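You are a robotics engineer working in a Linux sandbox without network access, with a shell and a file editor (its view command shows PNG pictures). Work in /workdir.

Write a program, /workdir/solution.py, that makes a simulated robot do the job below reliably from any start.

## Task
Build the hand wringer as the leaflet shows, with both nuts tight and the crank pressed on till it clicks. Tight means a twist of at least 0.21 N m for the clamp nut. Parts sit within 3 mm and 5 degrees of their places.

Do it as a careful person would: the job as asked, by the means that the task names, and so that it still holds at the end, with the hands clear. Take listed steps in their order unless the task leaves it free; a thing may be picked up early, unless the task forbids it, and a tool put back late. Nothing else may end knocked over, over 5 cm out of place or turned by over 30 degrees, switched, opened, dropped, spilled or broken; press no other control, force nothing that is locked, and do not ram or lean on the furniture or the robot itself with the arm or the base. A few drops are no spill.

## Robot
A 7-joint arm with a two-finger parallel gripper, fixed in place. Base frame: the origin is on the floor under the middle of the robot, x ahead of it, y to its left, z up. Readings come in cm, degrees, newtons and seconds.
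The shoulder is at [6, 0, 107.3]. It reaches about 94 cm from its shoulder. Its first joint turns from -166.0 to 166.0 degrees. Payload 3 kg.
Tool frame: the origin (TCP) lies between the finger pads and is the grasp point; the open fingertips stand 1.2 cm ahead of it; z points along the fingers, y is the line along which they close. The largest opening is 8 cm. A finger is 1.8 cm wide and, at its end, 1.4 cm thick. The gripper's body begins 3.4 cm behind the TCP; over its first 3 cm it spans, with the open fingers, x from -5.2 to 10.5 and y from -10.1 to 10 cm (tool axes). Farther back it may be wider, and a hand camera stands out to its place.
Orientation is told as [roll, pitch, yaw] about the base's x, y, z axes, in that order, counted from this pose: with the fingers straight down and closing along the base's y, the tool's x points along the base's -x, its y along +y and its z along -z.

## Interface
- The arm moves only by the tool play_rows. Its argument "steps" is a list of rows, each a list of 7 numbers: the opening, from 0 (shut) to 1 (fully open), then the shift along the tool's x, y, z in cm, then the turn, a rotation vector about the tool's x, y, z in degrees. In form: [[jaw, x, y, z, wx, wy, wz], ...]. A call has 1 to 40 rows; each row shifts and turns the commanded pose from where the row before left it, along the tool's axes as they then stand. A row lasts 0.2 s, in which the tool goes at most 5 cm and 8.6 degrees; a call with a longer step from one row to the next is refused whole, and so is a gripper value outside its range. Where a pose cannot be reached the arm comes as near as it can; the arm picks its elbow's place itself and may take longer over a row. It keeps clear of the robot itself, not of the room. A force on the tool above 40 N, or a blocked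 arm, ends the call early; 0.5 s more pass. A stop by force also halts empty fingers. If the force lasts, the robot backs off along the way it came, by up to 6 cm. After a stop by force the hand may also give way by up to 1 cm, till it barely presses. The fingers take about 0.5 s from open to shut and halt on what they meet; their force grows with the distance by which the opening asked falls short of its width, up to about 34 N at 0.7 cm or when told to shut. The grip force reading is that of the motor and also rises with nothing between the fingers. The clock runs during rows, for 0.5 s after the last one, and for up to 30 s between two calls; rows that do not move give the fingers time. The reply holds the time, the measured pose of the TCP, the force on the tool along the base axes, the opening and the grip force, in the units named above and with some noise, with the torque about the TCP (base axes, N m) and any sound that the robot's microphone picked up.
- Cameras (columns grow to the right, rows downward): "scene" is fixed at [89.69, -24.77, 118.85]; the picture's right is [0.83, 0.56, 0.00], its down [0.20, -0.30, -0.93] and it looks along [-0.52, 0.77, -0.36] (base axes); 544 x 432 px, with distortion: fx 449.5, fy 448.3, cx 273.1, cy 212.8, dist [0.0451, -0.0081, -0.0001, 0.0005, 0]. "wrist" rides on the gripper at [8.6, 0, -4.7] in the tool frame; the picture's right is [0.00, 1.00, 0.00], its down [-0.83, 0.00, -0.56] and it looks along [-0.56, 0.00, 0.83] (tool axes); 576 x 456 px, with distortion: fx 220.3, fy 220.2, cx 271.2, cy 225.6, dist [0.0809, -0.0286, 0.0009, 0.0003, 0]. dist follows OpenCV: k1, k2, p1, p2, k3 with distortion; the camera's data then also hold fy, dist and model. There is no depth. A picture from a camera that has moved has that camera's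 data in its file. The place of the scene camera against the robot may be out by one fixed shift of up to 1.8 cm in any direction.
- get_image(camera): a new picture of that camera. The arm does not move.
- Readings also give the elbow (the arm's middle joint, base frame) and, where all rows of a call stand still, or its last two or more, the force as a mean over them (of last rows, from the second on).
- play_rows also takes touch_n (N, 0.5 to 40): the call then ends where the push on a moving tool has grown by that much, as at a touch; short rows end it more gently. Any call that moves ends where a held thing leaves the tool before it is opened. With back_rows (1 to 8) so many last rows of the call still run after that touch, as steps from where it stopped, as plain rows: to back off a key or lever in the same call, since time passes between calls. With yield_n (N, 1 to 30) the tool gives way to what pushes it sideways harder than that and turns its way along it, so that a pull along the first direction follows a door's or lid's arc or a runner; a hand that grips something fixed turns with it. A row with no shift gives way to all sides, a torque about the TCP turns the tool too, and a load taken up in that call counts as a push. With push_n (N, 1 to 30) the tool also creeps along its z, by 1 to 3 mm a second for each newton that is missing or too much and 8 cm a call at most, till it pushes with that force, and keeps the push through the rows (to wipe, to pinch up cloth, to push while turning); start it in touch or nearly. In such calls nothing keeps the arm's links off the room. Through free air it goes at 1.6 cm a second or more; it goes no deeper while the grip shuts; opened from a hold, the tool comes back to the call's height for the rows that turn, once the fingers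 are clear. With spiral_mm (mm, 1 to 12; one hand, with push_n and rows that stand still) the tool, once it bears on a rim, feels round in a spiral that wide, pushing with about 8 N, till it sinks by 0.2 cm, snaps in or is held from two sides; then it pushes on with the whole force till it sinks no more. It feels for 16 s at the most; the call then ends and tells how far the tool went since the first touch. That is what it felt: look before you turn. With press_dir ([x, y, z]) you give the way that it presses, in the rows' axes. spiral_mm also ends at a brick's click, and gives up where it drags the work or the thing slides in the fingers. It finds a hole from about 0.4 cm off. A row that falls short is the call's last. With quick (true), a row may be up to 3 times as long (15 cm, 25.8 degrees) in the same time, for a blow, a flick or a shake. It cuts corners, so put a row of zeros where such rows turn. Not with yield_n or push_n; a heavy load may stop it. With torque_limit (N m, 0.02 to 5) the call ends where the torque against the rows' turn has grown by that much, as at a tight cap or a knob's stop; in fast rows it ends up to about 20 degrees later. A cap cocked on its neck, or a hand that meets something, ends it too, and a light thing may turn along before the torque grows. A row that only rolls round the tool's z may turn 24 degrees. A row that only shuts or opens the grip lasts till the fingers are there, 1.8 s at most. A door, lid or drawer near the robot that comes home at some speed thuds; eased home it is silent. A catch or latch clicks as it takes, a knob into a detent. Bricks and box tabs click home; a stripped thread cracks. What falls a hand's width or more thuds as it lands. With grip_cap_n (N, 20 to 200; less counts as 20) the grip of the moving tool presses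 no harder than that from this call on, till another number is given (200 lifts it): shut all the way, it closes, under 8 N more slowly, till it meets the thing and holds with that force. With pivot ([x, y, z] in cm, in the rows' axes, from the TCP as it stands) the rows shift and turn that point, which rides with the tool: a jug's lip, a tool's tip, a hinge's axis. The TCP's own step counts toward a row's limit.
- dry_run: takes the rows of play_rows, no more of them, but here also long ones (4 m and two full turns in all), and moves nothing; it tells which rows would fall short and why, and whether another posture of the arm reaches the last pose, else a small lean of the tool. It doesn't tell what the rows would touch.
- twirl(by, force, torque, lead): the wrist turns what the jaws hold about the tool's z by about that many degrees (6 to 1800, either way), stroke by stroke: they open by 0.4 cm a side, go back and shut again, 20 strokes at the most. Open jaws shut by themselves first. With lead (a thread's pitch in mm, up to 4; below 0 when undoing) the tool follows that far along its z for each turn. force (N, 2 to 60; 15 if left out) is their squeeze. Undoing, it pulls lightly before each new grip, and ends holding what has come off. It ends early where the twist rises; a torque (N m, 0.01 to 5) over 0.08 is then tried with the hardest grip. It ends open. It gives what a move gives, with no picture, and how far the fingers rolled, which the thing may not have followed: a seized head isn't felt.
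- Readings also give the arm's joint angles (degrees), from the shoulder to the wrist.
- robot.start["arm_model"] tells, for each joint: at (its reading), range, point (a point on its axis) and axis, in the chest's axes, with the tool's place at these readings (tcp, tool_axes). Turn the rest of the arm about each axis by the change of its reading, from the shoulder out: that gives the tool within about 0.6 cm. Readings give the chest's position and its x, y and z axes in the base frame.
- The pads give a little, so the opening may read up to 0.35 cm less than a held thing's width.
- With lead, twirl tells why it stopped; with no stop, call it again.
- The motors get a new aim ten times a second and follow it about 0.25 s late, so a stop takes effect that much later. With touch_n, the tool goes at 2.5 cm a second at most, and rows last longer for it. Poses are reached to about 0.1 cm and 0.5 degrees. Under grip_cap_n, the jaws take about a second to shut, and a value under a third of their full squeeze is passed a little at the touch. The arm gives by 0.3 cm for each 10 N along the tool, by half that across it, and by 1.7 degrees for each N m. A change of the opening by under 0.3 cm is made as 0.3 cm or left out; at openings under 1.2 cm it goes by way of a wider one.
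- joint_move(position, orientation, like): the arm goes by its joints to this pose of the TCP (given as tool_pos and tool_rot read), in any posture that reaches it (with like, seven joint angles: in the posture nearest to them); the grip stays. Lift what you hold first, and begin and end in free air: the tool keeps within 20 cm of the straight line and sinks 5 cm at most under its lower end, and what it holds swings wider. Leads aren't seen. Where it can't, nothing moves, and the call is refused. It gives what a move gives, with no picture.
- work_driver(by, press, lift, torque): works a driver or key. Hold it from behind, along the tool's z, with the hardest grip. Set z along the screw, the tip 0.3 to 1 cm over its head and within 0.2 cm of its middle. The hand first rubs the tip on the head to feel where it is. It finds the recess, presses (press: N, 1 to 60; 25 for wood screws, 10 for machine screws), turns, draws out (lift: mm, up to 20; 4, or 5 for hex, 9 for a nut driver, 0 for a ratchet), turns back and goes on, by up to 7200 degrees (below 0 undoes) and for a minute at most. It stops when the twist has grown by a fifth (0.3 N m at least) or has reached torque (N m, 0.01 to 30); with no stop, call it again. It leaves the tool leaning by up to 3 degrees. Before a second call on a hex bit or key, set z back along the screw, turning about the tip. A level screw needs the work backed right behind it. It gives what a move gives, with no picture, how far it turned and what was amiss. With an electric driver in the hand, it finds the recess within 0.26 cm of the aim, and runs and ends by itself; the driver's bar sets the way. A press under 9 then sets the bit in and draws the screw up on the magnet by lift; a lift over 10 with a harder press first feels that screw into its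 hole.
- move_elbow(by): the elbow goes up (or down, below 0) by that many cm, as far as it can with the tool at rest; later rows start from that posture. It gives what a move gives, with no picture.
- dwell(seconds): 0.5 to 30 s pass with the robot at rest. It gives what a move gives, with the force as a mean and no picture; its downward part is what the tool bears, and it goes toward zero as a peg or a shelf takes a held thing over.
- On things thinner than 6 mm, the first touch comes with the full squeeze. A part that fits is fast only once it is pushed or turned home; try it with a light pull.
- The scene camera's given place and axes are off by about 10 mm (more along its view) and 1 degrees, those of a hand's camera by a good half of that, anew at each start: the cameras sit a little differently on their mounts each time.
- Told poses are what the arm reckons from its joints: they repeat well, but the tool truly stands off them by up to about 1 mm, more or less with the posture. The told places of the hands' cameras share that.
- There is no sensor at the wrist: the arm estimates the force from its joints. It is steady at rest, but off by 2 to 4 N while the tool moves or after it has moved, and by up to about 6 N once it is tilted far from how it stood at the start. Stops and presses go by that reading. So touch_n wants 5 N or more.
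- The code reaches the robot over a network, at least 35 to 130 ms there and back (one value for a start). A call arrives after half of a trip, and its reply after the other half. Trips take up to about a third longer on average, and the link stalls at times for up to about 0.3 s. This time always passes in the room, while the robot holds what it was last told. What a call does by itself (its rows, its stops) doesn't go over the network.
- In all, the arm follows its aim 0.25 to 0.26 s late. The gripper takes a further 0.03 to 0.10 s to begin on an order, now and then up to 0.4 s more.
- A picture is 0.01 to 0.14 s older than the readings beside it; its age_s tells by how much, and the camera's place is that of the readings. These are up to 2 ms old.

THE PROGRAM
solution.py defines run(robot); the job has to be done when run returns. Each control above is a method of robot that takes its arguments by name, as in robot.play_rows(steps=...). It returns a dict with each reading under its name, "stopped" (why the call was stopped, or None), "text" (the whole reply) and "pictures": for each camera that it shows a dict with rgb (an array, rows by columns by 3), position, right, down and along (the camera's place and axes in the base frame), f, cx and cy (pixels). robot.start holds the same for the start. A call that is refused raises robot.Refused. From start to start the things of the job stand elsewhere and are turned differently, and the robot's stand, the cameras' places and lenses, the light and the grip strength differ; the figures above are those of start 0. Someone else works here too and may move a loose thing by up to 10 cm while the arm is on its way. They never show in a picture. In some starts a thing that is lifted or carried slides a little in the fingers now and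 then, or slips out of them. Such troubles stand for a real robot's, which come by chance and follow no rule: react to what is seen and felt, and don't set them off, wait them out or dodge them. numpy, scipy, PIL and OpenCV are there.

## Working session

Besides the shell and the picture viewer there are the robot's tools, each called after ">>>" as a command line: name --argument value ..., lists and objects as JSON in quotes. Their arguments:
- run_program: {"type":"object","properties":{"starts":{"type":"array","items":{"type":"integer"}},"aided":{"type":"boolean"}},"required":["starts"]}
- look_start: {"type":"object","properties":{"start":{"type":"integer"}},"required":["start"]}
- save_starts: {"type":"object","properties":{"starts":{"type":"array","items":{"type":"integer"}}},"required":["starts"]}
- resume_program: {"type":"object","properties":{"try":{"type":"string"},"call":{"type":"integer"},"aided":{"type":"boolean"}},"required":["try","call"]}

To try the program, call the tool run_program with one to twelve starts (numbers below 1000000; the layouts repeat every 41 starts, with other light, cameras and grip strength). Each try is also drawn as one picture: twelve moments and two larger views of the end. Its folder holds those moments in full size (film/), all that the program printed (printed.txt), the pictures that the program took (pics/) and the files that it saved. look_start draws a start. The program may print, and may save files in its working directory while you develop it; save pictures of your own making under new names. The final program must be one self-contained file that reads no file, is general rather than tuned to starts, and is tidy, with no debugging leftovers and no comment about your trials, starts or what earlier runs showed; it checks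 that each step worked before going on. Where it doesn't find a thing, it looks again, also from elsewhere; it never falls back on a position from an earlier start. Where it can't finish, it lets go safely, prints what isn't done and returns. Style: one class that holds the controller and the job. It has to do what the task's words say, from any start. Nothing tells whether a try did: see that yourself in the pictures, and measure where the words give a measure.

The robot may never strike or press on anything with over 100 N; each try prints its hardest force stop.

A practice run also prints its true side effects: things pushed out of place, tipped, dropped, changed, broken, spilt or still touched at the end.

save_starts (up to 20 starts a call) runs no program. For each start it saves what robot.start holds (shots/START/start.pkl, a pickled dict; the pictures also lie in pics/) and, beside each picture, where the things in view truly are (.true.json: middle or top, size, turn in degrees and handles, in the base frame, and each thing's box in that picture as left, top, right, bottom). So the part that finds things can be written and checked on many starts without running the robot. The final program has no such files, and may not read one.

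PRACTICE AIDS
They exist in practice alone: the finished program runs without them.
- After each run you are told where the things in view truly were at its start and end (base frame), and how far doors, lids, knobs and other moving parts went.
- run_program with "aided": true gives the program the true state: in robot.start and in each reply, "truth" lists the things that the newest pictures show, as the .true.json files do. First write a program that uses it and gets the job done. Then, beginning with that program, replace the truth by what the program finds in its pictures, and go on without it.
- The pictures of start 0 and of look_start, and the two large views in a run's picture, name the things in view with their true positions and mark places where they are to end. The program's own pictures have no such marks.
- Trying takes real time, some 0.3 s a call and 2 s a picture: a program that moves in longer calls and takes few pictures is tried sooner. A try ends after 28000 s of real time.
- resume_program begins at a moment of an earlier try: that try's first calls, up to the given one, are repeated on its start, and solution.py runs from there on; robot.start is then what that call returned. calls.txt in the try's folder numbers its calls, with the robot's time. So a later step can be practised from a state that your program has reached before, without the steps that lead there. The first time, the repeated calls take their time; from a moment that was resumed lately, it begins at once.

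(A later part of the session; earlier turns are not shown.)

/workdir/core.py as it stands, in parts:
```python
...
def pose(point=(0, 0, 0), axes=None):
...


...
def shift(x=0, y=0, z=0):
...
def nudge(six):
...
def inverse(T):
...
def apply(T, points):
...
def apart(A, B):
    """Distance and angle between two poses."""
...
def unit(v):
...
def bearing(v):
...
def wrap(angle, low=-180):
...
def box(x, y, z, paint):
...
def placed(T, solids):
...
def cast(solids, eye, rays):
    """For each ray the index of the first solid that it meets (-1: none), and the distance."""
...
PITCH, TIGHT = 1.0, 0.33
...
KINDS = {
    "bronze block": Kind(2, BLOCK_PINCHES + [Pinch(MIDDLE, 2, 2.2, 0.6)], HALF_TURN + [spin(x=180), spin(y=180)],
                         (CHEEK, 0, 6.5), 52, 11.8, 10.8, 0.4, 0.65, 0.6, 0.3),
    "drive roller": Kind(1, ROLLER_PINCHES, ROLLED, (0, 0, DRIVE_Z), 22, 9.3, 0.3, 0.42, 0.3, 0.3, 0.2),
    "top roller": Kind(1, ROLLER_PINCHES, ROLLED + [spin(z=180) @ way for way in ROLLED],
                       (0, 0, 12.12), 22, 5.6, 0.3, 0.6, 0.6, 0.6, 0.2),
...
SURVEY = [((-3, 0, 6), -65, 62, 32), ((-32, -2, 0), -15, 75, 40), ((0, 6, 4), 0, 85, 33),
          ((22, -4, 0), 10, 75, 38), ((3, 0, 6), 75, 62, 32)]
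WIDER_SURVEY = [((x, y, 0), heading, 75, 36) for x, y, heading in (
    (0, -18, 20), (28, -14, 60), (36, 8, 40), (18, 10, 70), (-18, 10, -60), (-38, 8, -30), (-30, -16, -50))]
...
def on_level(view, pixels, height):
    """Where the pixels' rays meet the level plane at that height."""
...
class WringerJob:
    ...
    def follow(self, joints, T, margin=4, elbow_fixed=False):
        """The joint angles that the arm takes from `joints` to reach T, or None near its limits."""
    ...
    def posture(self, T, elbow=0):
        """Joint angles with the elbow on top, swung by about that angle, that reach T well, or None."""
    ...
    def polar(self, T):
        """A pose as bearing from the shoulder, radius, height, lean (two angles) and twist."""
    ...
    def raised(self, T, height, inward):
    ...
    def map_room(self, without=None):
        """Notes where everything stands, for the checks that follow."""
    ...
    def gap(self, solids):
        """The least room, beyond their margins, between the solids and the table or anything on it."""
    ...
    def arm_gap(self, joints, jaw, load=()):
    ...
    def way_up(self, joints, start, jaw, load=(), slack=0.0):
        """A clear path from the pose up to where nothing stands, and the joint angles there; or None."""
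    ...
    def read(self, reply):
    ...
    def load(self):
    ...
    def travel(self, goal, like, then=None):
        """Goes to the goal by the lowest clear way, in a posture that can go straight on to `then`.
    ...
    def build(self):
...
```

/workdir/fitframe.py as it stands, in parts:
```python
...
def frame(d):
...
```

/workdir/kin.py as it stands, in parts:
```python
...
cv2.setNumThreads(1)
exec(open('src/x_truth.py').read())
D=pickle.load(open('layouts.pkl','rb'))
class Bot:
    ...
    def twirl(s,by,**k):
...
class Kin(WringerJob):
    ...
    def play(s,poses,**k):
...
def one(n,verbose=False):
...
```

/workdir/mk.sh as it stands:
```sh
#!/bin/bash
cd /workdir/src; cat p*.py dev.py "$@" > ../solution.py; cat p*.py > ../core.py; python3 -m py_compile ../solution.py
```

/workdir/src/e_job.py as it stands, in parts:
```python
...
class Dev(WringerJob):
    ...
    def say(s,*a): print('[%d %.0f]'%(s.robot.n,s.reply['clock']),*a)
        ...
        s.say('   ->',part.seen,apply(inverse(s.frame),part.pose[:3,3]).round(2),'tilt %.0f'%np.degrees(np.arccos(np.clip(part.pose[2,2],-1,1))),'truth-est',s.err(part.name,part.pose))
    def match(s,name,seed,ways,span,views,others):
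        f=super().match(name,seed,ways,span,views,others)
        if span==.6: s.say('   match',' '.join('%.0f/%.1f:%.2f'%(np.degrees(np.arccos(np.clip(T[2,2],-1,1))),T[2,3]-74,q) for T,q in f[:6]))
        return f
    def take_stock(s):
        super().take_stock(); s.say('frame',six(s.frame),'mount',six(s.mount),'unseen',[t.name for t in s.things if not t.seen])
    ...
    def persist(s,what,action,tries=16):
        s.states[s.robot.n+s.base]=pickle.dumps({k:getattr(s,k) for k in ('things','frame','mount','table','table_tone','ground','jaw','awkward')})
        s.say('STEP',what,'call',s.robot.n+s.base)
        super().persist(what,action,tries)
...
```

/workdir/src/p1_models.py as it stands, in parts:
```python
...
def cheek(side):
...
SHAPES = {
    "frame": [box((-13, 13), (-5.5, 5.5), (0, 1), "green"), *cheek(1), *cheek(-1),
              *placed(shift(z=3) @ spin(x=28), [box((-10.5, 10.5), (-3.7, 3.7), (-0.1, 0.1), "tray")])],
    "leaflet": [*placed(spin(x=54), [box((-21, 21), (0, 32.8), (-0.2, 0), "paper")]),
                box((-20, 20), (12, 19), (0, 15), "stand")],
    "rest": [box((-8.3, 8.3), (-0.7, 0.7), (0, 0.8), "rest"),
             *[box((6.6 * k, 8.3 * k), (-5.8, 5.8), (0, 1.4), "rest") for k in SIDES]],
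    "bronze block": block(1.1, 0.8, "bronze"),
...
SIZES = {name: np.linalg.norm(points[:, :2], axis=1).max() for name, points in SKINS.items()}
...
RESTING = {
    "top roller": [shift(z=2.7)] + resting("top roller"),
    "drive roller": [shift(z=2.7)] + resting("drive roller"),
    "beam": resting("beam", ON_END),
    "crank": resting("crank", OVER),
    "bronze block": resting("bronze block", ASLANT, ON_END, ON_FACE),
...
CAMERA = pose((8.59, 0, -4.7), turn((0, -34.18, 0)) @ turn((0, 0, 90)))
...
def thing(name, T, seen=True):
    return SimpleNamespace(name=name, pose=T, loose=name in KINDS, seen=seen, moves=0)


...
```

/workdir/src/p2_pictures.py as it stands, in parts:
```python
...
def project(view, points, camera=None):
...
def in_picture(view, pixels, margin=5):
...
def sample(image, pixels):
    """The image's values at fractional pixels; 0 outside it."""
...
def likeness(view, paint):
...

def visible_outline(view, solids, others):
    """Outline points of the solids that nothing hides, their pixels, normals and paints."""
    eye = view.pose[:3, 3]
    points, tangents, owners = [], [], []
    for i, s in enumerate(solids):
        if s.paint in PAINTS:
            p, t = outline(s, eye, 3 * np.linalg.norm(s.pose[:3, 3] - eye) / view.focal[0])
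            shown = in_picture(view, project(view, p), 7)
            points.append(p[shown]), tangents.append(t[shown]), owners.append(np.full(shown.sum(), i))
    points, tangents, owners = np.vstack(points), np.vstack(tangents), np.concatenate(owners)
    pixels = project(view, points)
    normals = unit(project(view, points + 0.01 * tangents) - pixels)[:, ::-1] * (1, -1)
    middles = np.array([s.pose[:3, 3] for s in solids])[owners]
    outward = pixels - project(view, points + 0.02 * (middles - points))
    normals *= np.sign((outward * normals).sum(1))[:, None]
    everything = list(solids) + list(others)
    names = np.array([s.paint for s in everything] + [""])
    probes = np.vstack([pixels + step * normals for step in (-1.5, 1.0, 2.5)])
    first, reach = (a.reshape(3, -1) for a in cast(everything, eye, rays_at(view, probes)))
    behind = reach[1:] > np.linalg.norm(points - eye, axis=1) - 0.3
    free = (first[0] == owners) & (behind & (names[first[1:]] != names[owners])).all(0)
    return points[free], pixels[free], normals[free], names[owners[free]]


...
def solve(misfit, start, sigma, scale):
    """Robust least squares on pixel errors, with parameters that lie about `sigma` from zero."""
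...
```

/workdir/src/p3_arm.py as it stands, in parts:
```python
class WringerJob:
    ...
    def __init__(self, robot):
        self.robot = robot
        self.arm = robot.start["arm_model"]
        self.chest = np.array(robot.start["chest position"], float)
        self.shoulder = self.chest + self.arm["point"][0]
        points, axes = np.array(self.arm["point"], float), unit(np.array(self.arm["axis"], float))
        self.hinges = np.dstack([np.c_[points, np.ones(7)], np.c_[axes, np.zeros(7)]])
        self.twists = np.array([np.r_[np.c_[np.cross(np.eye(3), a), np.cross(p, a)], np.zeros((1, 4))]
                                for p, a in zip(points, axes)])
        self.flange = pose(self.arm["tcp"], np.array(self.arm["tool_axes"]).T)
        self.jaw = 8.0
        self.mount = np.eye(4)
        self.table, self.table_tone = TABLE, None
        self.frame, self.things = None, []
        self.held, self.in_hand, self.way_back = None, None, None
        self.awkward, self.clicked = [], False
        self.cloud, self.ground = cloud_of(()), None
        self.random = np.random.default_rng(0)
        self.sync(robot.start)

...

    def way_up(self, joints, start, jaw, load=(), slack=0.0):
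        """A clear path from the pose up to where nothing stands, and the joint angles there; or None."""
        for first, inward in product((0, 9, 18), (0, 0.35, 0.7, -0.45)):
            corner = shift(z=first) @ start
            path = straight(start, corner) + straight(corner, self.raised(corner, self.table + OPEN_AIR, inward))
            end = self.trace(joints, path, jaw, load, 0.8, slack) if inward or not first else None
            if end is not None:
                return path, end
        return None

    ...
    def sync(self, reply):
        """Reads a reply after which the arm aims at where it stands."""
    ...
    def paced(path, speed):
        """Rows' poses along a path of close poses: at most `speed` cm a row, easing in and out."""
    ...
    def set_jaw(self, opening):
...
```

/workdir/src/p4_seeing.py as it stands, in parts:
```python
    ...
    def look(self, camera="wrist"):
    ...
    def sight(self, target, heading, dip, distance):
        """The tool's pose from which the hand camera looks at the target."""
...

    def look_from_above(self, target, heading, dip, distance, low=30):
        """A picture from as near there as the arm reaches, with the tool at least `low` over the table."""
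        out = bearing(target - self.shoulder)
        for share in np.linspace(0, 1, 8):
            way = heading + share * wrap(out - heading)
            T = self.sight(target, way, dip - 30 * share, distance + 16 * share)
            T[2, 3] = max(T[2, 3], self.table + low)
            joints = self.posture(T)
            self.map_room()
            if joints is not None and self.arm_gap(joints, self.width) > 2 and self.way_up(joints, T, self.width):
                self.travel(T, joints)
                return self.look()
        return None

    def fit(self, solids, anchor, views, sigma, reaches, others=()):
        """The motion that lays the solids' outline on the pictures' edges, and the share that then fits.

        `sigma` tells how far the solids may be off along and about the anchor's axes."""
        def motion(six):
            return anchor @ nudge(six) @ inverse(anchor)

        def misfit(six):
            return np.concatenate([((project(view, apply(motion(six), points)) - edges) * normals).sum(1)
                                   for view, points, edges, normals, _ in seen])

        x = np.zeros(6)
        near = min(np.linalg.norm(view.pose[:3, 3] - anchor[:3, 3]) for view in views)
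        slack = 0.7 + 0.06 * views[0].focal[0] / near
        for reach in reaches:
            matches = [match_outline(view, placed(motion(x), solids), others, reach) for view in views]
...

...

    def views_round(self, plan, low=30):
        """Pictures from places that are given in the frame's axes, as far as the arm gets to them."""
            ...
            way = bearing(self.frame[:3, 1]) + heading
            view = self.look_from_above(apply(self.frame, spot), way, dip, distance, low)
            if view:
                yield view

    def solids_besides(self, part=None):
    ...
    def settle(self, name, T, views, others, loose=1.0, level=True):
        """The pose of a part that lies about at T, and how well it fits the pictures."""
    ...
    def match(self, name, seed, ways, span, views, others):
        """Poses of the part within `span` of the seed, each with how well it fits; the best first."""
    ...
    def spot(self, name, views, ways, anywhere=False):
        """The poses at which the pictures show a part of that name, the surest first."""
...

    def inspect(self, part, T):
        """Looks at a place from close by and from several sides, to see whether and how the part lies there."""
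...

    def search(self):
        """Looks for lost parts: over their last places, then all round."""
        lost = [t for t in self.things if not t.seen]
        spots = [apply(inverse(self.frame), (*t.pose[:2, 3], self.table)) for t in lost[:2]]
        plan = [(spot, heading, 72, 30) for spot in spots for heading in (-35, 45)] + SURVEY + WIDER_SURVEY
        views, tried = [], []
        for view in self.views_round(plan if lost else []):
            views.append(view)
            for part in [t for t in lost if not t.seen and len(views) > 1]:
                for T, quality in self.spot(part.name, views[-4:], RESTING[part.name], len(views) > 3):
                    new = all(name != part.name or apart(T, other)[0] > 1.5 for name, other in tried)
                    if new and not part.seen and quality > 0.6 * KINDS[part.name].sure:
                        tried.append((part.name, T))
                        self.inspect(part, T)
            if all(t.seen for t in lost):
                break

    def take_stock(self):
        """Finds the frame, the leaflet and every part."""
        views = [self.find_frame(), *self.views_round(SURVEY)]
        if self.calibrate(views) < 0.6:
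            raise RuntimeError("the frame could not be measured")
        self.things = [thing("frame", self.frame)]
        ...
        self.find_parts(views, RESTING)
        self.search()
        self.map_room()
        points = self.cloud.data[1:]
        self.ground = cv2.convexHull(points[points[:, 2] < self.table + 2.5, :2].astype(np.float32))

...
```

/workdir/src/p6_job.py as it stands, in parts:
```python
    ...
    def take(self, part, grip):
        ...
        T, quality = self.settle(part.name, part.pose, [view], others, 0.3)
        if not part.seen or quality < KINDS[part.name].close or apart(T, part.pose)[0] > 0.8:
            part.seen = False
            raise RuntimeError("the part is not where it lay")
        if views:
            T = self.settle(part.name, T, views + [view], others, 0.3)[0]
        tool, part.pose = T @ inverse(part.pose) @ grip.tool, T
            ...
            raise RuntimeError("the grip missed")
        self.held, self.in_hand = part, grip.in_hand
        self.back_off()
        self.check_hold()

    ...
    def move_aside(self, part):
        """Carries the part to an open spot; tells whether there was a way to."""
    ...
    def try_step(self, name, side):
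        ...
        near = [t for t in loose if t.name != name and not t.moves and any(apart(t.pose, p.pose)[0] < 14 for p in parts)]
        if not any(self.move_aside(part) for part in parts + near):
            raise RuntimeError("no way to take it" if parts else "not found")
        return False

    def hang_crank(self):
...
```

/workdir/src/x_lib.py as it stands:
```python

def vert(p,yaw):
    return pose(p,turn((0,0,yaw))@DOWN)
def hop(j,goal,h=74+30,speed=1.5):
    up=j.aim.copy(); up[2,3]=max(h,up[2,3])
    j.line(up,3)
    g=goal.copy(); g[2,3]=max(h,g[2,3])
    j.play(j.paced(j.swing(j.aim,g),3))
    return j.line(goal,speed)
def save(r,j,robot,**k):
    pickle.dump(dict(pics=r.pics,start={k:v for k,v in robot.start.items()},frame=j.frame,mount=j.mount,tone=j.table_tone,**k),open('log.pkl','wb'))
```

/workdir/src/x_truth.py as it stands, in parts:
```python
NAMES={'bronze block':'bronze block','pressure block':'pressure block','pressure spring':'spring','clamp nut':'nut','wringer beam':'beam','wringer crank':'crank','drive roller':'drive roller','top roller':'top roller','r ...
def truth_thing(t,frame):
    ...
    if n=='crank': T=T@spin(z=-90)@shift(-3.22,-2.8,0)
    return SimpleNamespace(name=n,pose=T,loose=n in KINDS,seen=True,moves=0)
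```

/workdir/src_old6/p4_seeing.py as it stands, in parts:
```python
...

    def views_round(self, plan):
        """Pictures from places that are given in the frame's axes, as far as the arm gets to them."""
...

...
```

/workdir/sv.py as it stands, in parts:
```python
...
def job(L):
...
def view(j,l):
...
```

View /tmp/a.png

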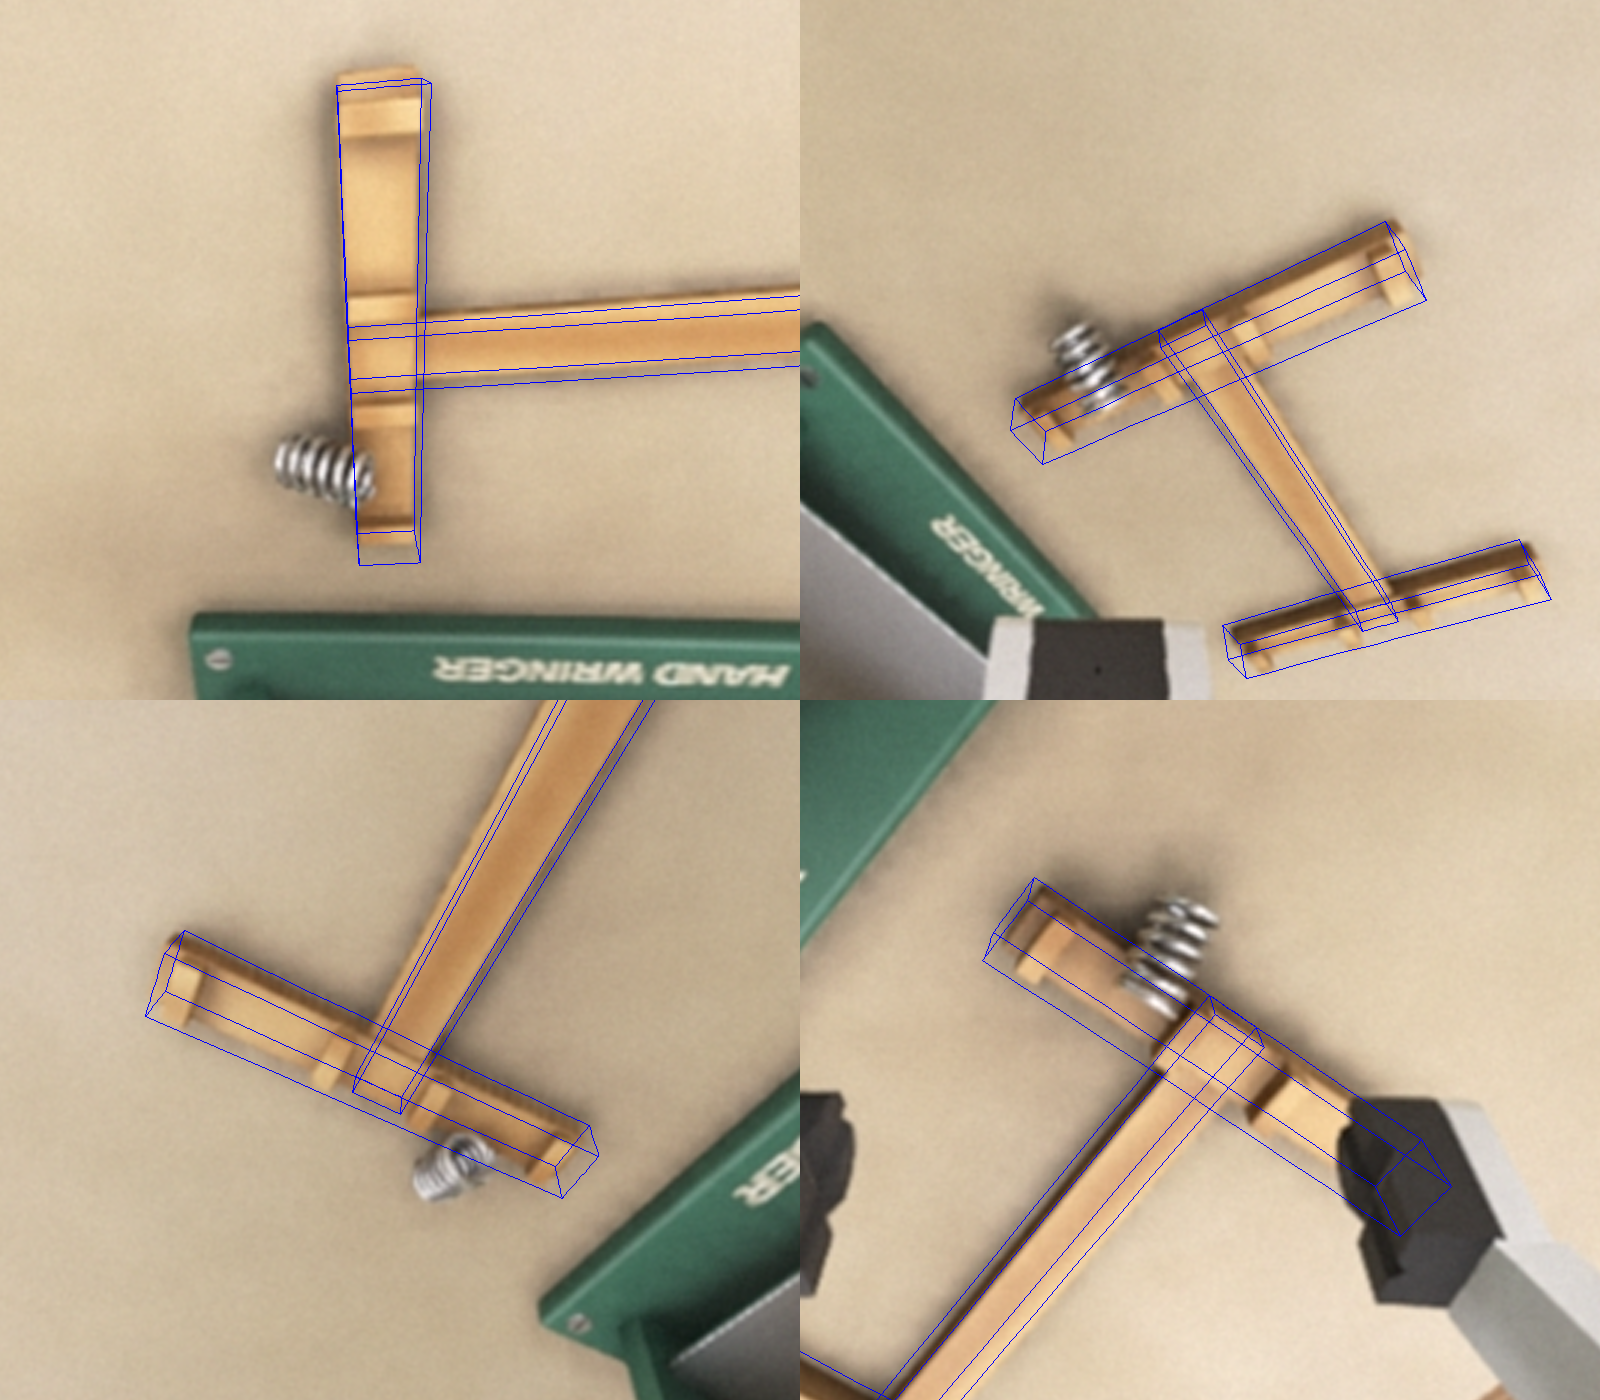

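```bash
cd /workdir && cp -r src src_old7 && python3 - <<'E'
from sv import *
L=load('032_start2'); P={p['n']:p for p in L['pics']}; j=job(L)
v=view(j,P[213]); F=inverse(j.frame)
for name,u in (('text a',(308,294)),('text b',(429,306)),('screw',(238,295)),('screw2',(508,300))):
    print(name,apply(F,on_level(v,np.array(u,float),75)).round(2))
E
python3 - <<'E'
import re
def sub(f,a,b,c=1):
    s=open(f).read(); assert s.count(a)>=1,(f,a); open(f,'w').write(s.replace(a,b) if c==0 else s.replace(a,b,c))
sub('/workdir/src/p1_models.py','''             *[box((6.6 * k, 8.3 * k), (-5.8, 5.8), (0, 1.4), "rest") for k in SIDES]],''',
'''             *[box((6.6 * k, 8.3 * k), (-5.9, 5.9), (0, 0.8), "rest") for k in SIDES],
             *[box((6.6 * k, 8.3 * k), (y - 0.6, y + 0.6), (0.8, 1.4), "rest")
               for k in SIDES for y in (-5.2, -1.3, 1.3, 5.2)]],''')
E
```

```text
text a [ 5.4  -4.36  0.99]
text b [-6.1  -3.07  0.99]
screw [12.07 -4.16  0.99]
screw2 [-12.62  -4.16   0.99]
```

```bash
cd /workdir && cat > ed.py <<'E'
def sub(f,a,b):
    f='/workdir/src/'+f; s=open(f).read(); assert s.count(a)==1,(f,s.count(a),a); open(f,'w').write(s.replace(a,b))
def between(f,a,b,new):
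    f='/workdir/src/'+f; s=open(f).read(); i=s.index(a); k=s.index(b,i) if b else len(s); open(f,'w').write(s[:i]+new+s[k:])
E
python3 - <<'E'
from ed import *
sub('p1_models.py','''*cheek(1), *cheek(-1),
''','''*cheek(1), *cheek(-1),
              box((-6.2, 6.2), (-4.7, -3), (1, 1.02), "lettering"),
''')
sub('p1_models.py','seen=seen, moves=0)','seen=seen, inspected=False, moves=0)')
sub('x_truth.py','seen=True,moves=0','seen=True,inspected=False,moves=0')
sub('p2_pictures.py','''def visible_outline(''','''def glimpse(view, centre, radius, paints, others):
    """A bundle of rays round a point: the eye, their directions, their free length and the paints they show."""
    eye, ticks = view.pose[:3, 3], np.linspace(-radius, radius, 40)
    points = centre + np.array(list(product(ticks, ticks))) @ view.pose[:3, :2].T
    points = points[in_picture(view, project(view, points))]
    rays, pixels = unit(points - eye), project(view, points)
    coil = np.ones((1 + 2 * int(0.25 * view.focal[0] / np.linalg.norm(centre - eye)),) * 2)
    shown = {paint: sample(cv2.morphologyEx(likeness(view, paint), cv2.MORPH_CLOSE, coil), pixels) for paint in paints}
    return eye, rays, cast([*others, *view.hand], eye, rays)[1], shown


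def agreement(solids, glimpses):
    """How well the solids cover their paints, and nothing else, from 0 to 1."""
    names, both, either = np.array([s.paint for s in solids] + [""]), 0, 30
    for eye, rays, free, shown in glimpses:
        first, reach = cast(solids, eye, rays)
        for paint, alike in shown.items():
            own = (names[first] == paint) & (reach < free + 0.2)
            both += alike[own].sum()
            either += own.sum() + alike[~own & np.isinf(free)].sum()
    return both / either


def visible_outline(''')
between('p4_seeing.py','    def look_from_above(','    def fit(','''    def look_from(self, T):
        """A picture with the tool at that pose, or None if the arm does not get there."""
        joints = self.posture(T)
        self.map_room()
        if joints is None or self.arm_gap(joints, self.width) < 2 or not self.way_up(joints, T, self.width):
            return None
        self.travel(T, joints)
        return self.look()

    def look_from_above(self, target, heading, dip, distance):
        """A picture from as near there as the arm reaches, with the tool well over everything."""
        out = bearing(target - self.shoulder)
        places = (self.sight(target, heading + share * wrap(out - heading), dip - 30 * share, distance + 16 * share)
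                  for share in np.linspace(0, 1, 8))
        return next(filter(None, (self.look_from(self.raised(T, self.table + 30, 0)) for T in places)), None)

    def close_views(self, target, size):
        """Up to three pictures of a spot from close by, from directions well apart in which little hides it."""
        solids, marks, places = self.solids_besides(), target + np.r_[np.eye(3)[:2], -np.eye(3)[:2]] * 1.2, []
        for heading, dip, distance in product(range(0, 360, 30), (45, 60, 75), size + np.array([15, 21, 29])):
            T = self.sight(target, heading, dip, distance)
            eye = (T @ CAMERA)[:3, 3]
            hidden = np.mean(cast(solids, eye, unit(marks - eye))[1] < distance - 2.5)
            if T[2, 3] > self.table + 9 and hidden < 0.6:
                cost = distance / 8 + 4 * hidden + abs(self.polar(T)[5] - 20) / 200
                places.append(SimpleNamespace(tool=T, way=unit(target - eye), cost=cost))
        views = []
        while places and len(views) < 3:
            places.sort(key=lambda place: -place.cost)
            chosen = places.pop()
            view = self.look_from(chosen.tool)
            if view:
                views.append(view)
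                for place in places:
                    place.cost += 8 * max(0, place.way @ chosen.way - 0.65)
        return views

''')
sub('p4_seeing.py','def views_round(self, plan, low=30):','def views_round(self, plan):')
sub('p4_seeing.py','way, dip, distance, low)','way, dip, distance)')
between('p4_seeing.py','    def inspect(','    def search(','''    def pose_at(self, name, middle, views):
        """The pose in which a part near that point, flat or leaning, best agrees with the pictures; and how well."""
        solids, others = SHAPES[name], self.solids_besides()
        centre, paints = solids[0].pose[:3, 3], {s.paint for s in solids} - {"steel", "axis"}
        glimpses = [glimpse(view, middle, 1.1 * SIZES[name] + 2.2, paints, others) for view in views]
        self.map_room()

        def rated(T):
            return T, agreement(placed(T, solids), glimpses) + 0.5 * min(0, self.gap(placed(T, solids)) + 0.15)

        def best(fits, count=1):
            return sorted(fits, key=lambda fit: -fit[1])[:count]

        def shaken(T, spread):
            anchor = pose(apply(T, centre))
            return anchor @ nudge(self.random.normal(0, spread * np.repeat([1, 50 / SIZES[name]], 3))) @ inverse(anchor) @ T

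        flat = self.match(name, shift(*middle[:2]), RESTING[name], 0.6, views, others)
        lifted = best([rated(shift(*self.random.uniform((-2, -2, -0.3), (2, 2, 2))) @ flat[0][0]) for _ in range(150)])
        start = apply(lifted[0][0], centre)
        pool = [rated(pose(start, R) @ shift(*-centre)) for R in Rotation.random(250, self.random).as_matrix()]
        pool = best(pool, 7) + [rated(T) for T, _ in flat[:3]]
        for spread in np.geomspace(0.5, 0.06, 90):
            pool = [best([fit, rated(shaken(fit[0], spread))])[0] for fit in pool]
        leaning = [self.settle(name, T, views, others, 0.3, level=False) for T, _ in best(pool, 6)]
        T = best([(T, rated(T)[1] + quality + bonus) for fits, bonus in ((flat, 0.15), (leaning, 0))
                  for T, quality in fits])[0][0]
        return rated(T)

    def inspect(self, part, T):
        """Looks at a place from close by and from several sides, to see whether and how the part lies there."""
        middle = apply(T, SHAPES[part.name][0].pose[:3, 3])
        views = self.close_views(middle, SIZES[part.name])
        if len(views) > 1:
            T, rating = self.pose_at(part.name, middle, views)
            if rating > 0.45:
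                part.pose, part.seen, part.inspected = T, True, True

''')
E
./mk.sh x_lib.py x_truth.py e_job.py
cat > posetest.py <<'E'
"""re-run pose_at on the close views of logged runs"""
from sv import *
import time,re
exec(open('src/x_truth.py').read())
def groups(L):
    g=[]
    for p in L['pics']:
        yield p
def test(run,name,ns,draw=None):
    L=load(run); P={p['n']:p for p in L['pics']}; j=job(L)
    j.things=P[ns[0]]['things']; vs=[view(j,P[n]) for n in ns]
    ts=[t for n in ns for t in P[n]['truth'] if NAMES.get(t['name'])==name and t['centre'][2]<80]
    ax=[(v.pose[:3,3],v.pose[:3,2]) for v in vs]
    A=sum(np.eye(3)-np.outer(d,d) for e,d in ax); mid=np.linalg.solve(A,sum((np.eye(3)-np.outer(d,d))@e for e,d in ax))
    t=min(ts,key=lambda t:np.linalg.norm(t['centre']-mid)); mid=np.array([*t['centre'][:2],RESTING[name][0][2,3]+74])+(.4,-.3,0)
    for k in range(3):
        t0=time.process_time(); T,r=j.pose_at(name,mid,vs)
        c=apply(T,{'pressure block':(0,0,.5),'drive roller':(.9,0,0),'crank':(3.35,2.8,0)}.get(name,(0,0,0)))
        print(run,name,'r%.2f'%r,'err',(t['centre']-c).round(2),'tilt %.0f'%np.degrees(np.arccos(np.clip(T[2,2],-1,1))),'true',t['tilt'],'%.1fs'%(time.process_time()-t0))
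if __name__=='__main__':
    test('032_start2','spring',(213,215,217)); test('032_start2','spring',(244,246,248)); test('032_start2','spring',(195,197,199))
    L=load('032_start10'); print([p['n'] for p in L['pics'] if 27<p['n']<36 or 289<p['n']<296])
    test('032_start10','bronze block',(31,33,35)); test('032_start10','crank',(291,293,295))
E
python3 posetest.py
```

```text
032_start2 spring r0.60 err [ 0.02 -0.06  0.05] tilt 115 true 121 2.4s
032_start2 spring r0.60 err [ 0.06 -0.05  0.01] tilt 65 true 121 2.2s
032_start2 spring r0.60 err [ 0.01 -0.05  0.07] tilt 67 true 121 2.3s
032_start2 spring r0.54 err [-0.14 -0.05  0.46] tilt 90 true 121 2.3s
032_start2 spring r0.54 err [-0.14 -0.05  0.46] tilt 90 true 121 2.3s
032_start2 spring r0.54 err [-0.14 -0.05  0.46] tilt 90 true 121 2.3s
032_start2 spring r0.82 err [ 0.13  0.   -0.  ] tilt 0 true 0 2.7s
032_start2 spring r0.82 err [ 0.13  0.   -0.  ] tilt 0 true 0 2.3s
032_start2 spring r0.82 err [ 0.13  0.   -0.  ] tilt 0 true 0 2.6s
[29, 33, 35, 291, 293, 295]Traceback (most recent call last):
  File "/workdir/posetest.py", line 23, in <module>
    test('032_start10','bronze block',(31,33,35)); test('032_start10','crank',(291,293,295))
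    ~~~~^^^^^^^^^^^^^^^^^^^^^^^^^^^^^^^^^^^^^^^^^
  File "/workdir/posetest.py", line 11, in test
    j.things=P[ns[0]]['things']; vs=[view(j,P[n]) for n in ns]
             ~^^^^^^^
KeyError: 31
```

```bash
cd /workdir && python3 - <<'E'
from ed import *
sub('p4_seeing.py','rated(T)[1] + quality + bonus','2.5 * rated(T)[1] + quality + bonus')
between('p4_seeing.py','    def search(','    def take_stock(','''    def search(self):
        """Looks for lost parts: over their last places, then all round. Places that misled it are passed over."""
        lost = [t for t in self.things if not t.seen]
        spots = [apply(inverse(self.frame), (*t.pose[:2, 3], self.table)) for t in lost[:2]]
        plan = [(spot, heading, 72, 30) for spot in spots for heading in (-35, 45)] + SURVEY + WIDER_SURVEY
        views, earlier = [], len(self.inspections)
        for view in self.views_round(plan if lost else []):
            views.append(view)
            for part in [t for t in lost if not t.seen and len(views) > 1]:
                for T, quality in self.spot(part.name, views[-4:], RESTING[part.name], len(views) > 3):
                    same = [i for i, (name, place) in enumerate(self.inspections)
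                            if name == part.name and apart(T, place)[0] < 1.5]
                    fresh = len(same) < 3 and max(same, default=-1) < earlier
                    if fresh and not part.seen and quality > 0.5 * KINDS[part.name].sure:
                        self.inspections.append((part.name, T))
                        self.inspect(part, T)
            if all(t.seen for t in lost):
                return
        if lost:
            self.inspections.clear()

''')
sub('p3_arm.py','self.awkward, self.clicked = [], False','self.awkward, self.inspections, self.clicked = [], [], False')
sub('p4_seeing.py','''        self.search()
        self.map_room()
''','''        self.search()
        self.things.sort(key=lambda t: -t.pose[:3, 3] @ self.frame[:3, 0])
        self.map_room()
''')
sub('p6_job.py','''        if not part.seen or quality < KINDS[part.name].close or apart(T, part.pose)[0] > 0.8:
            part.seen = False
            raise RuntimeError("the part is not where it lay")
        if views:
''','''        clear = quality > KINDS[part.name].close and apart(T, part.pose)[0] < 0.8
        if not (part.seen and (clear or part.inspected)):
            part.seen = False
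            raise RuntimeError("the part is not where it lay")
        if not clear:
            T = part.pose
        elif views:
''')
sub('p6_job.py','''        self.held, self.in_hand = part, grip.in_hand
''','''        self.held, self.in_hand, part.inspected = part, grip.in_hand, False
''')
sub('p6_job.py','''        if not any(self.move_aside(part) for part in parts + near):
''','''        if not any(self.move_aside(part) for part in parts + near):
            for part in parts:
                part.seen = False
''')
# dev harness
sub('e_job.py','''    def match(s,name,seed,ways,span,views,others):
        f=super().match(name,seed,ways,span,views,others)
        if span==.6: s.say('   match',' '.join('%.0f/%.1f:%.2f'%(np.degrees(np.arccos(np.clip(T[2,2],-1,1))),T[2,3]-74,q) for T,q in f[:6]))
        return f
''','''    def pose_at(s,name,middle,views):
        T,r=super().pose_at(name,middle,views)
        s.robot.pics[-1]['inspect']=(name,middle,len(views),T,r)
        s.say('   pose_at views',len(views),'r%.2f'%r); return T,r
''')
sub('e_job.py',"'jaw','awkward')","'jaw','awkward','inspections')")
E
cat > src/e_drop.py <<'E'

# dev only: drops the carried part at random, to exercise the recovery
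class Dropper(Dev):
    def carry(s,plan,width):
        if not hasattr(s,'dropped'): s.dropped={}; s.rr=np.random.default_rng(int(s.frame[0,3]*1000))
        k=id(s.held); n=s.dropped.get(k,0)
        s.drop_now=n<1 and s.held.name in DROP and plan.func.__name__=='plan_seating' if hasattr(plan,'func') else False
        if s.drop_now: s.dropped[k]=n+1
        try: return super().carry(plan,width)
        finally: s.drop_now=False
    def go(s,*paths,speed=2.4):
        if getattr(s,'drop_now',False) and s.held:
            rows=[T for path in paths for T in s.paced(path,speed)]
            k=int(s.rr.integers(2,len(rows)-2)); s.drop_now=False
            s.say('DROPPING',s.held.name,'at',apply(inverse(s.frame),rows[k][:3,3]).round(1))
            s.play(rows[:k]); s.jaw=s.width+1.5; s.play([s.aim]*4); s.set_jaw(0)
            raise RuntimeError('dev drop')
        super().go(*paths,speed=speed)
    def tighten(s,seat):
        if FAST: s.sync(s.robot.twirl(by=360, force=15, torque=TIGHT, lead=PITCH)); s.jaw=s.width; s.way_back=shift(z=4)@s.aim
        else: super().tighten(seat)
Dev=Dropper
DROP=('bronze block','pressure block','spring','nut','crank','beam'); FAST=True
E
./mk.sh x_lib.py x_truth.py e_job.py e_drop.py; sed -i 's/(31,33,35)/(29,33,35)/' posetest.py; python3 posetest.py; python3 kin.py 35; cat > k1.py <<'E'
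from kin import *
print(one(int(sys.argv[1]),True))
E
```

```text
032_start2 spring r0.60 err [ 0.02 -0.06  0.05] tilt 115 true 121 3.4s
032_start2 spring r0.60 err [ 0.06 -0.05  0.01] tilt 65 true 121 3.3s
032_start2 spring r0.60 err [ 0.01 -0.05  0.07] tilt 67 true 121 3.3s
032_start2 spring r0.55 err [-0.31 -0.13  0.07] tilt 129 true 121 3.5s
032_start2 spring r0.59 err [-0.28 -0.1   0.23] tilt 61 true 121 3.4s
032_start2 spring r0.56 err [-0.16 -0.05  0.2 ] tilt 136 true 121 3.3s
032_start2 spring r0.82 err [ 0.13  0.   -0.  ] tilt 0 true 0 3.2s
032_start2 spring r0.82 err [ 0.13  0.   -0.  ] tilt 0 true 0 2.6s
032_start2 spring r0.82 err [ 0.13  0.   -0.  ] tilt 0 true 0 2.3s
[29, 33, 35, 291, 293, 295]
032_start10 bronze block r0.85 err [-0.02 -0.04  0.  ] tilt 0 true 0 3.3s
032_start10 bronze block r0.85 err [-0.02 -0.04  0.  ] tilt 0 true 0 3.5s
032_start10 bronze block r0.85 err [-0.02 -0.04  0.  ] tilt 0 true 0 3.5s
032_start10 crank r0.24 err [ 1.83  8.68 -1.6 ] tilt 161 true 90 4.5s
032_start10 crank r0.27 err [ 2.91  3.78 -5.67] tilt 134 true 90 4.6s
032_start10 crank r0.29 err [ 2.83  2.5  -3.3 ] tilt 36 true 90 4.4s
35 FAIL  26s jm4 pre>(2,12)r69 spr[l35 e2] !the_arm_did_not_take_the_posture@carry !not_found@try_step !not_found@try_step !not_found@try_step
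```

```bash
cd /workdir && cat > k35.py <<'E'
from kin import *
class K(Kin):
    def trace(s,joints,path,jaw,load=(),spare=0.,slack=0.):
        r=super().trace(joints,path,jaw,load,spare,slack)
        if slack==0.5 and r is None:
            q=joints; print('start q',q.round(0),'aim off',apart(s.aim,path[0]))
            for T in path[1:]:
                q2=s.follow(q,T,-30); print(q2 is not None and (q2.round(0), round(s.arm_gap(q2,jaw,load),2)),apply(inverse(s.frame),T[:3,3]).round(1)); q=q2
        return r
    def travel(s,goal,like,then=None):
        s.like=like
        try: super().travel(goal,like,then)
        except RuntimeError: print('like',like.round(0)); raise
np.random.seed(35); j=K(35,False)
try: j.build()
except KeyboardInterrupt: pass
E
python3 k35.py | head -40; python3 -c "
import pickle;D=pickle.load(open('/workdir/layouts.pkl','rb'));print(D[0][0]['arm_model']['range'])"
```

```text
start q [ 156.    6. -108.  123.    7.   23. -181.] aim off (np.float64(0.0013516166714998194), np.float64(0.0019578777763717475))
(array([ 157.,    6., -109.,  126.,    8.,   21., -182.]), 3.0) [10.6  6.7 38.2]
(array([ 157.,    6., -109.,  129.,    9.,   18., -182.]), 3.0) [10.6  5.9 36.5]
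(array([ 157.,    6., -109.,  132.,    9.,   15., -182.]), 3.0) [10.7  5.1 34.7]
(array([ 156.,    5., -107.,  135.,    7.,   12., -181.]), 3.0) [10.7  4.3 32.9]
(array([ 154.,    4., -105.,  137.,    4.,    9., -179.]), 3.0) [10.8  3.5 31.2]
(array([ 148.,    2., -100.,  139.,   -4.,    6., -173.]), 3.0) [10.8  2.7 29.4]
(array([ 153.,   -3., -108.,  140.,  -30.,    5., -152.]), np.float64(3.0)) [10.9  1.9 27.6]
(array([ 164.,   -5., -121.,  140.,  -43.,    3., -142.]), np.float64(3.0)) [10.9  1.1 25.9]
(array([ 173.,   -7., -132.,  140.,  -57.,    2., -130.]), np.float64(2.66)) [11.   0.3 24.1]
(array([ 179.,   -8., -140.,  139.,  -72.,    1., -116.]), np.float64(1.42)) [11.  -0.5 22.4]
(array([ 179.,   -8., -140.,  139.,  -72.,    1., -116.]), np.float64(1.42)) [11.  -0.5 22.4]
(array([ 179.,   -8., -140.,  139.,  -72.,    1., -116.]), np.float64(1.42)) [11.  -0.5 22.4]
like [  82.    6.  -29.  146.   24.   -6. -195.]
spring: the arm did not take the posture
spring: not found
spring: not found
[[-164.0, 164.0], [-99.0, 99.0], [-164.0, 164.0], [6.0, 174.0], [-164.0, 164.0], [-33.0, 179.0], [-209.0, 119.0]]
```

```bash
cd /workdir && python3 - <<'E'
from ed import *
sub('p3_arm.py','''    def way_up(self, joints, start, jaw, load=(), slack=0.0):
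        """A clear path from the pose up to where nothing stands, and the joint angles there; or None."""''',
'''    def way_up(self, joints, start, jaw, load=(), slack=0.0):
        """A path between the pose and where nothing stands, clear both ways, and the joint angles on top; or None."""''')
sub('p3_arm.py','''            if end is not None:
                return path, end
''','''            if end is not None and self.trace(end, path[::-1], jaw, load, slack=slack + 0.2) is not None:
                return path, end
''')
E
./mk.sh x_lib.py x_truth.py e_job.py e_drop.py; python3 kin.py 35 2; (nohup python3 kin.py > kin.out 2>&1 &)
```

```text
35 ok    33s jm9 pre>(2,12)r69 spr[l14 e-65] nut[l0 e65] cra[l0 e-33]>(-21,6)r72
 2 ok    41s jm10 pre>(-9,11)r72 ROUGH3.4 pre[l7 e-33]>(6,11)r68 spr[l7 e34] cra[l0 e-63]
```

>>> run_program --starts '[5,12]' --aided true

```text
start 5: the program ran to its end; ended at 1397 s after 574 calls; force stops 0; side effects: wr beam was dropped, not set down; wr bush1 was dropped, not set down; wr bush0 was dropped, not set down; picture: runs/033_start5/film.png
truly, at the start (base frame, cm): drive roller middle [24.9, 32.7, 76.7], turned -134.0 degrees; top roller middle [19.8, 28.7, 76.7], turned -134.0 degrees; bronze block middle [11.7, 43.2, 75.1], turned 171.0 degrees; pressure block middle [3.0, 45.6, 75.4], turned 119.0 degrees; pressure spring middle [56.5, 32.1, 75.2], turned 12.0 degrees; bronze block middle [38.2, 21.2, 75.1], turned -74.0 degrees; pressure block middle [49.9, 39.3, 75.4], turned 81.0 degrees; pressure spring middle [61.5, 22.2, 75.2], turned -37.0 degrees; wringer beam middle [1.2, 60.1, 74.6], turned 146.0 degrees; clamp nut middle [71.7, 39.3, 74.8], turned -69.0 degrees; clamp nut middle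 [59.1, 17.9, 74.8], turned -49.0 degrees; wringer crank middle [23.8, 65.9, 75.0], turned 84.0 degrees; roller rest middle [21.9, 30.9, 74.7], turned -44.0 degrees
truly, at the end (base frame, cm): drive roller middle [32.5, 45.3, 82.4], turned -135.0 degrees; top roller middle [31.8, 46.0, 86.1], turned 45.0 degrees; pressure block middle [24.0, 53.8, 88.3], turned 135.0 degrees; bronze block middle [39.6, 38.1, 80.5], turned 135.0 degrees; pressure block middle [39.6, 38.2, 88.3], turned -45.0 degrees; pressure spring middle [39.5, 38.2, 89.9], turned 173.0 degrees; wringer beam middle [32.4, 46.7, 91.9], turned -45.0 degrees; clamp nut middle [25.5, 55.2, 93.8], turned 50.0 degrees; clamp nut middle [41.1, 39.7, 93.8], turned 60.0 degrees; wringer crank middle [43.0, 34.9, 79.6], turned 45.0 degrees; wringer leaflet middle [50.7, 63.1, 87.3], turned -48.0 degrees
beam: dev drop
nut: dev drop
nut: dev drop
crank: dev drop
The wringer is built.

start 12: the program ran to its end; ended at 5133 s after 1597 calls; force stops 0; side effects: none; picture: runs/033_start12/film.png
truly, at the start (base frame, cm): drive roller middle [48.8, 4.0, 76.7], turned 174.0 degrees; top roller middle [42.5, 5.5, 76.7], turned 174.0 degrees; bronze block middle [41.7, 48.3, 75.1], turned 134.0 degrees; pressure block middle [48.9, 30.5, 75.4], turned 107.0 degrees; pressure spring middle [38.8, -13.3, 75.2], turned -87.0 degrees; bronze block middle [71.4, -20.6, 75.1], turned -157.0 degrees; pressure block middle [53.5, -19.4, 75.4], turned 2.0 degrees; pressure spring middle [42.7, -12.4, 75.2], turned -145.0 degrees; wringer beam middle [54.4, 40.8, 74.6], turned 7.0 degrees; clamp nut middle [59.4, -8.8, 74.8], turned -73.0 degrees; clamp nut middle [47.6, -14.9, 74.8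], turned 141.0 degrees; wringer crank middle [68.9, 28.6, 75.0], turned 25.0 degrees; roller rest middle [45.5, 5.2, 74.7], turned -96.0 degrees
truly, at the end (base frame, cm): drive roller middle [48.8, 4.0, 76.7], turned 174.0 degrees; top roller middle [42.5, 5.5, 76.7], turned 174.0 degrees; bronze block middle [60.0, 21.0, 80.5], turned -90.0 degrees; pressure block middle [48.9, 30.5, 75.4], turned 107.0 degrees; pressure spring middle [38.8, -13.3, 75.2], turned -87.0 degrees; bronze block middle [60.0, -1.0, 80.5], turned 89.0 degrees; pressure block middle [53.5, -19.4, 75.4], turned 2.0 degrees; pressure spring middle [42.7, -12.4, 75.2], turned -145.0 degrees; wringer beam middle [54.4, 40.8, 74.6], turned 7.0 degrees; clamp nut middle [59.4, -8.8, 74.8], turned -73.0 degrees; clamp nut middle [47.6, -14.9, 74.8], turned 141.0 degrees; wringer crank middle [68.9, 28.6, 75.0], turned 25.0 degrees; wringer leaflet middle [89.1, 9.9, 87.3], turned -85.0 degrees; roller rest middle [45.5, 5.2, 74.7], turned -96.0 degrees
drive roller: not found
drive roller: not found
drive roller: not found
drive roller: not found
Stopped: gave up on the drive roller. Not fitted: drive roller, top roller, pressure block, pressure block, sp
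```

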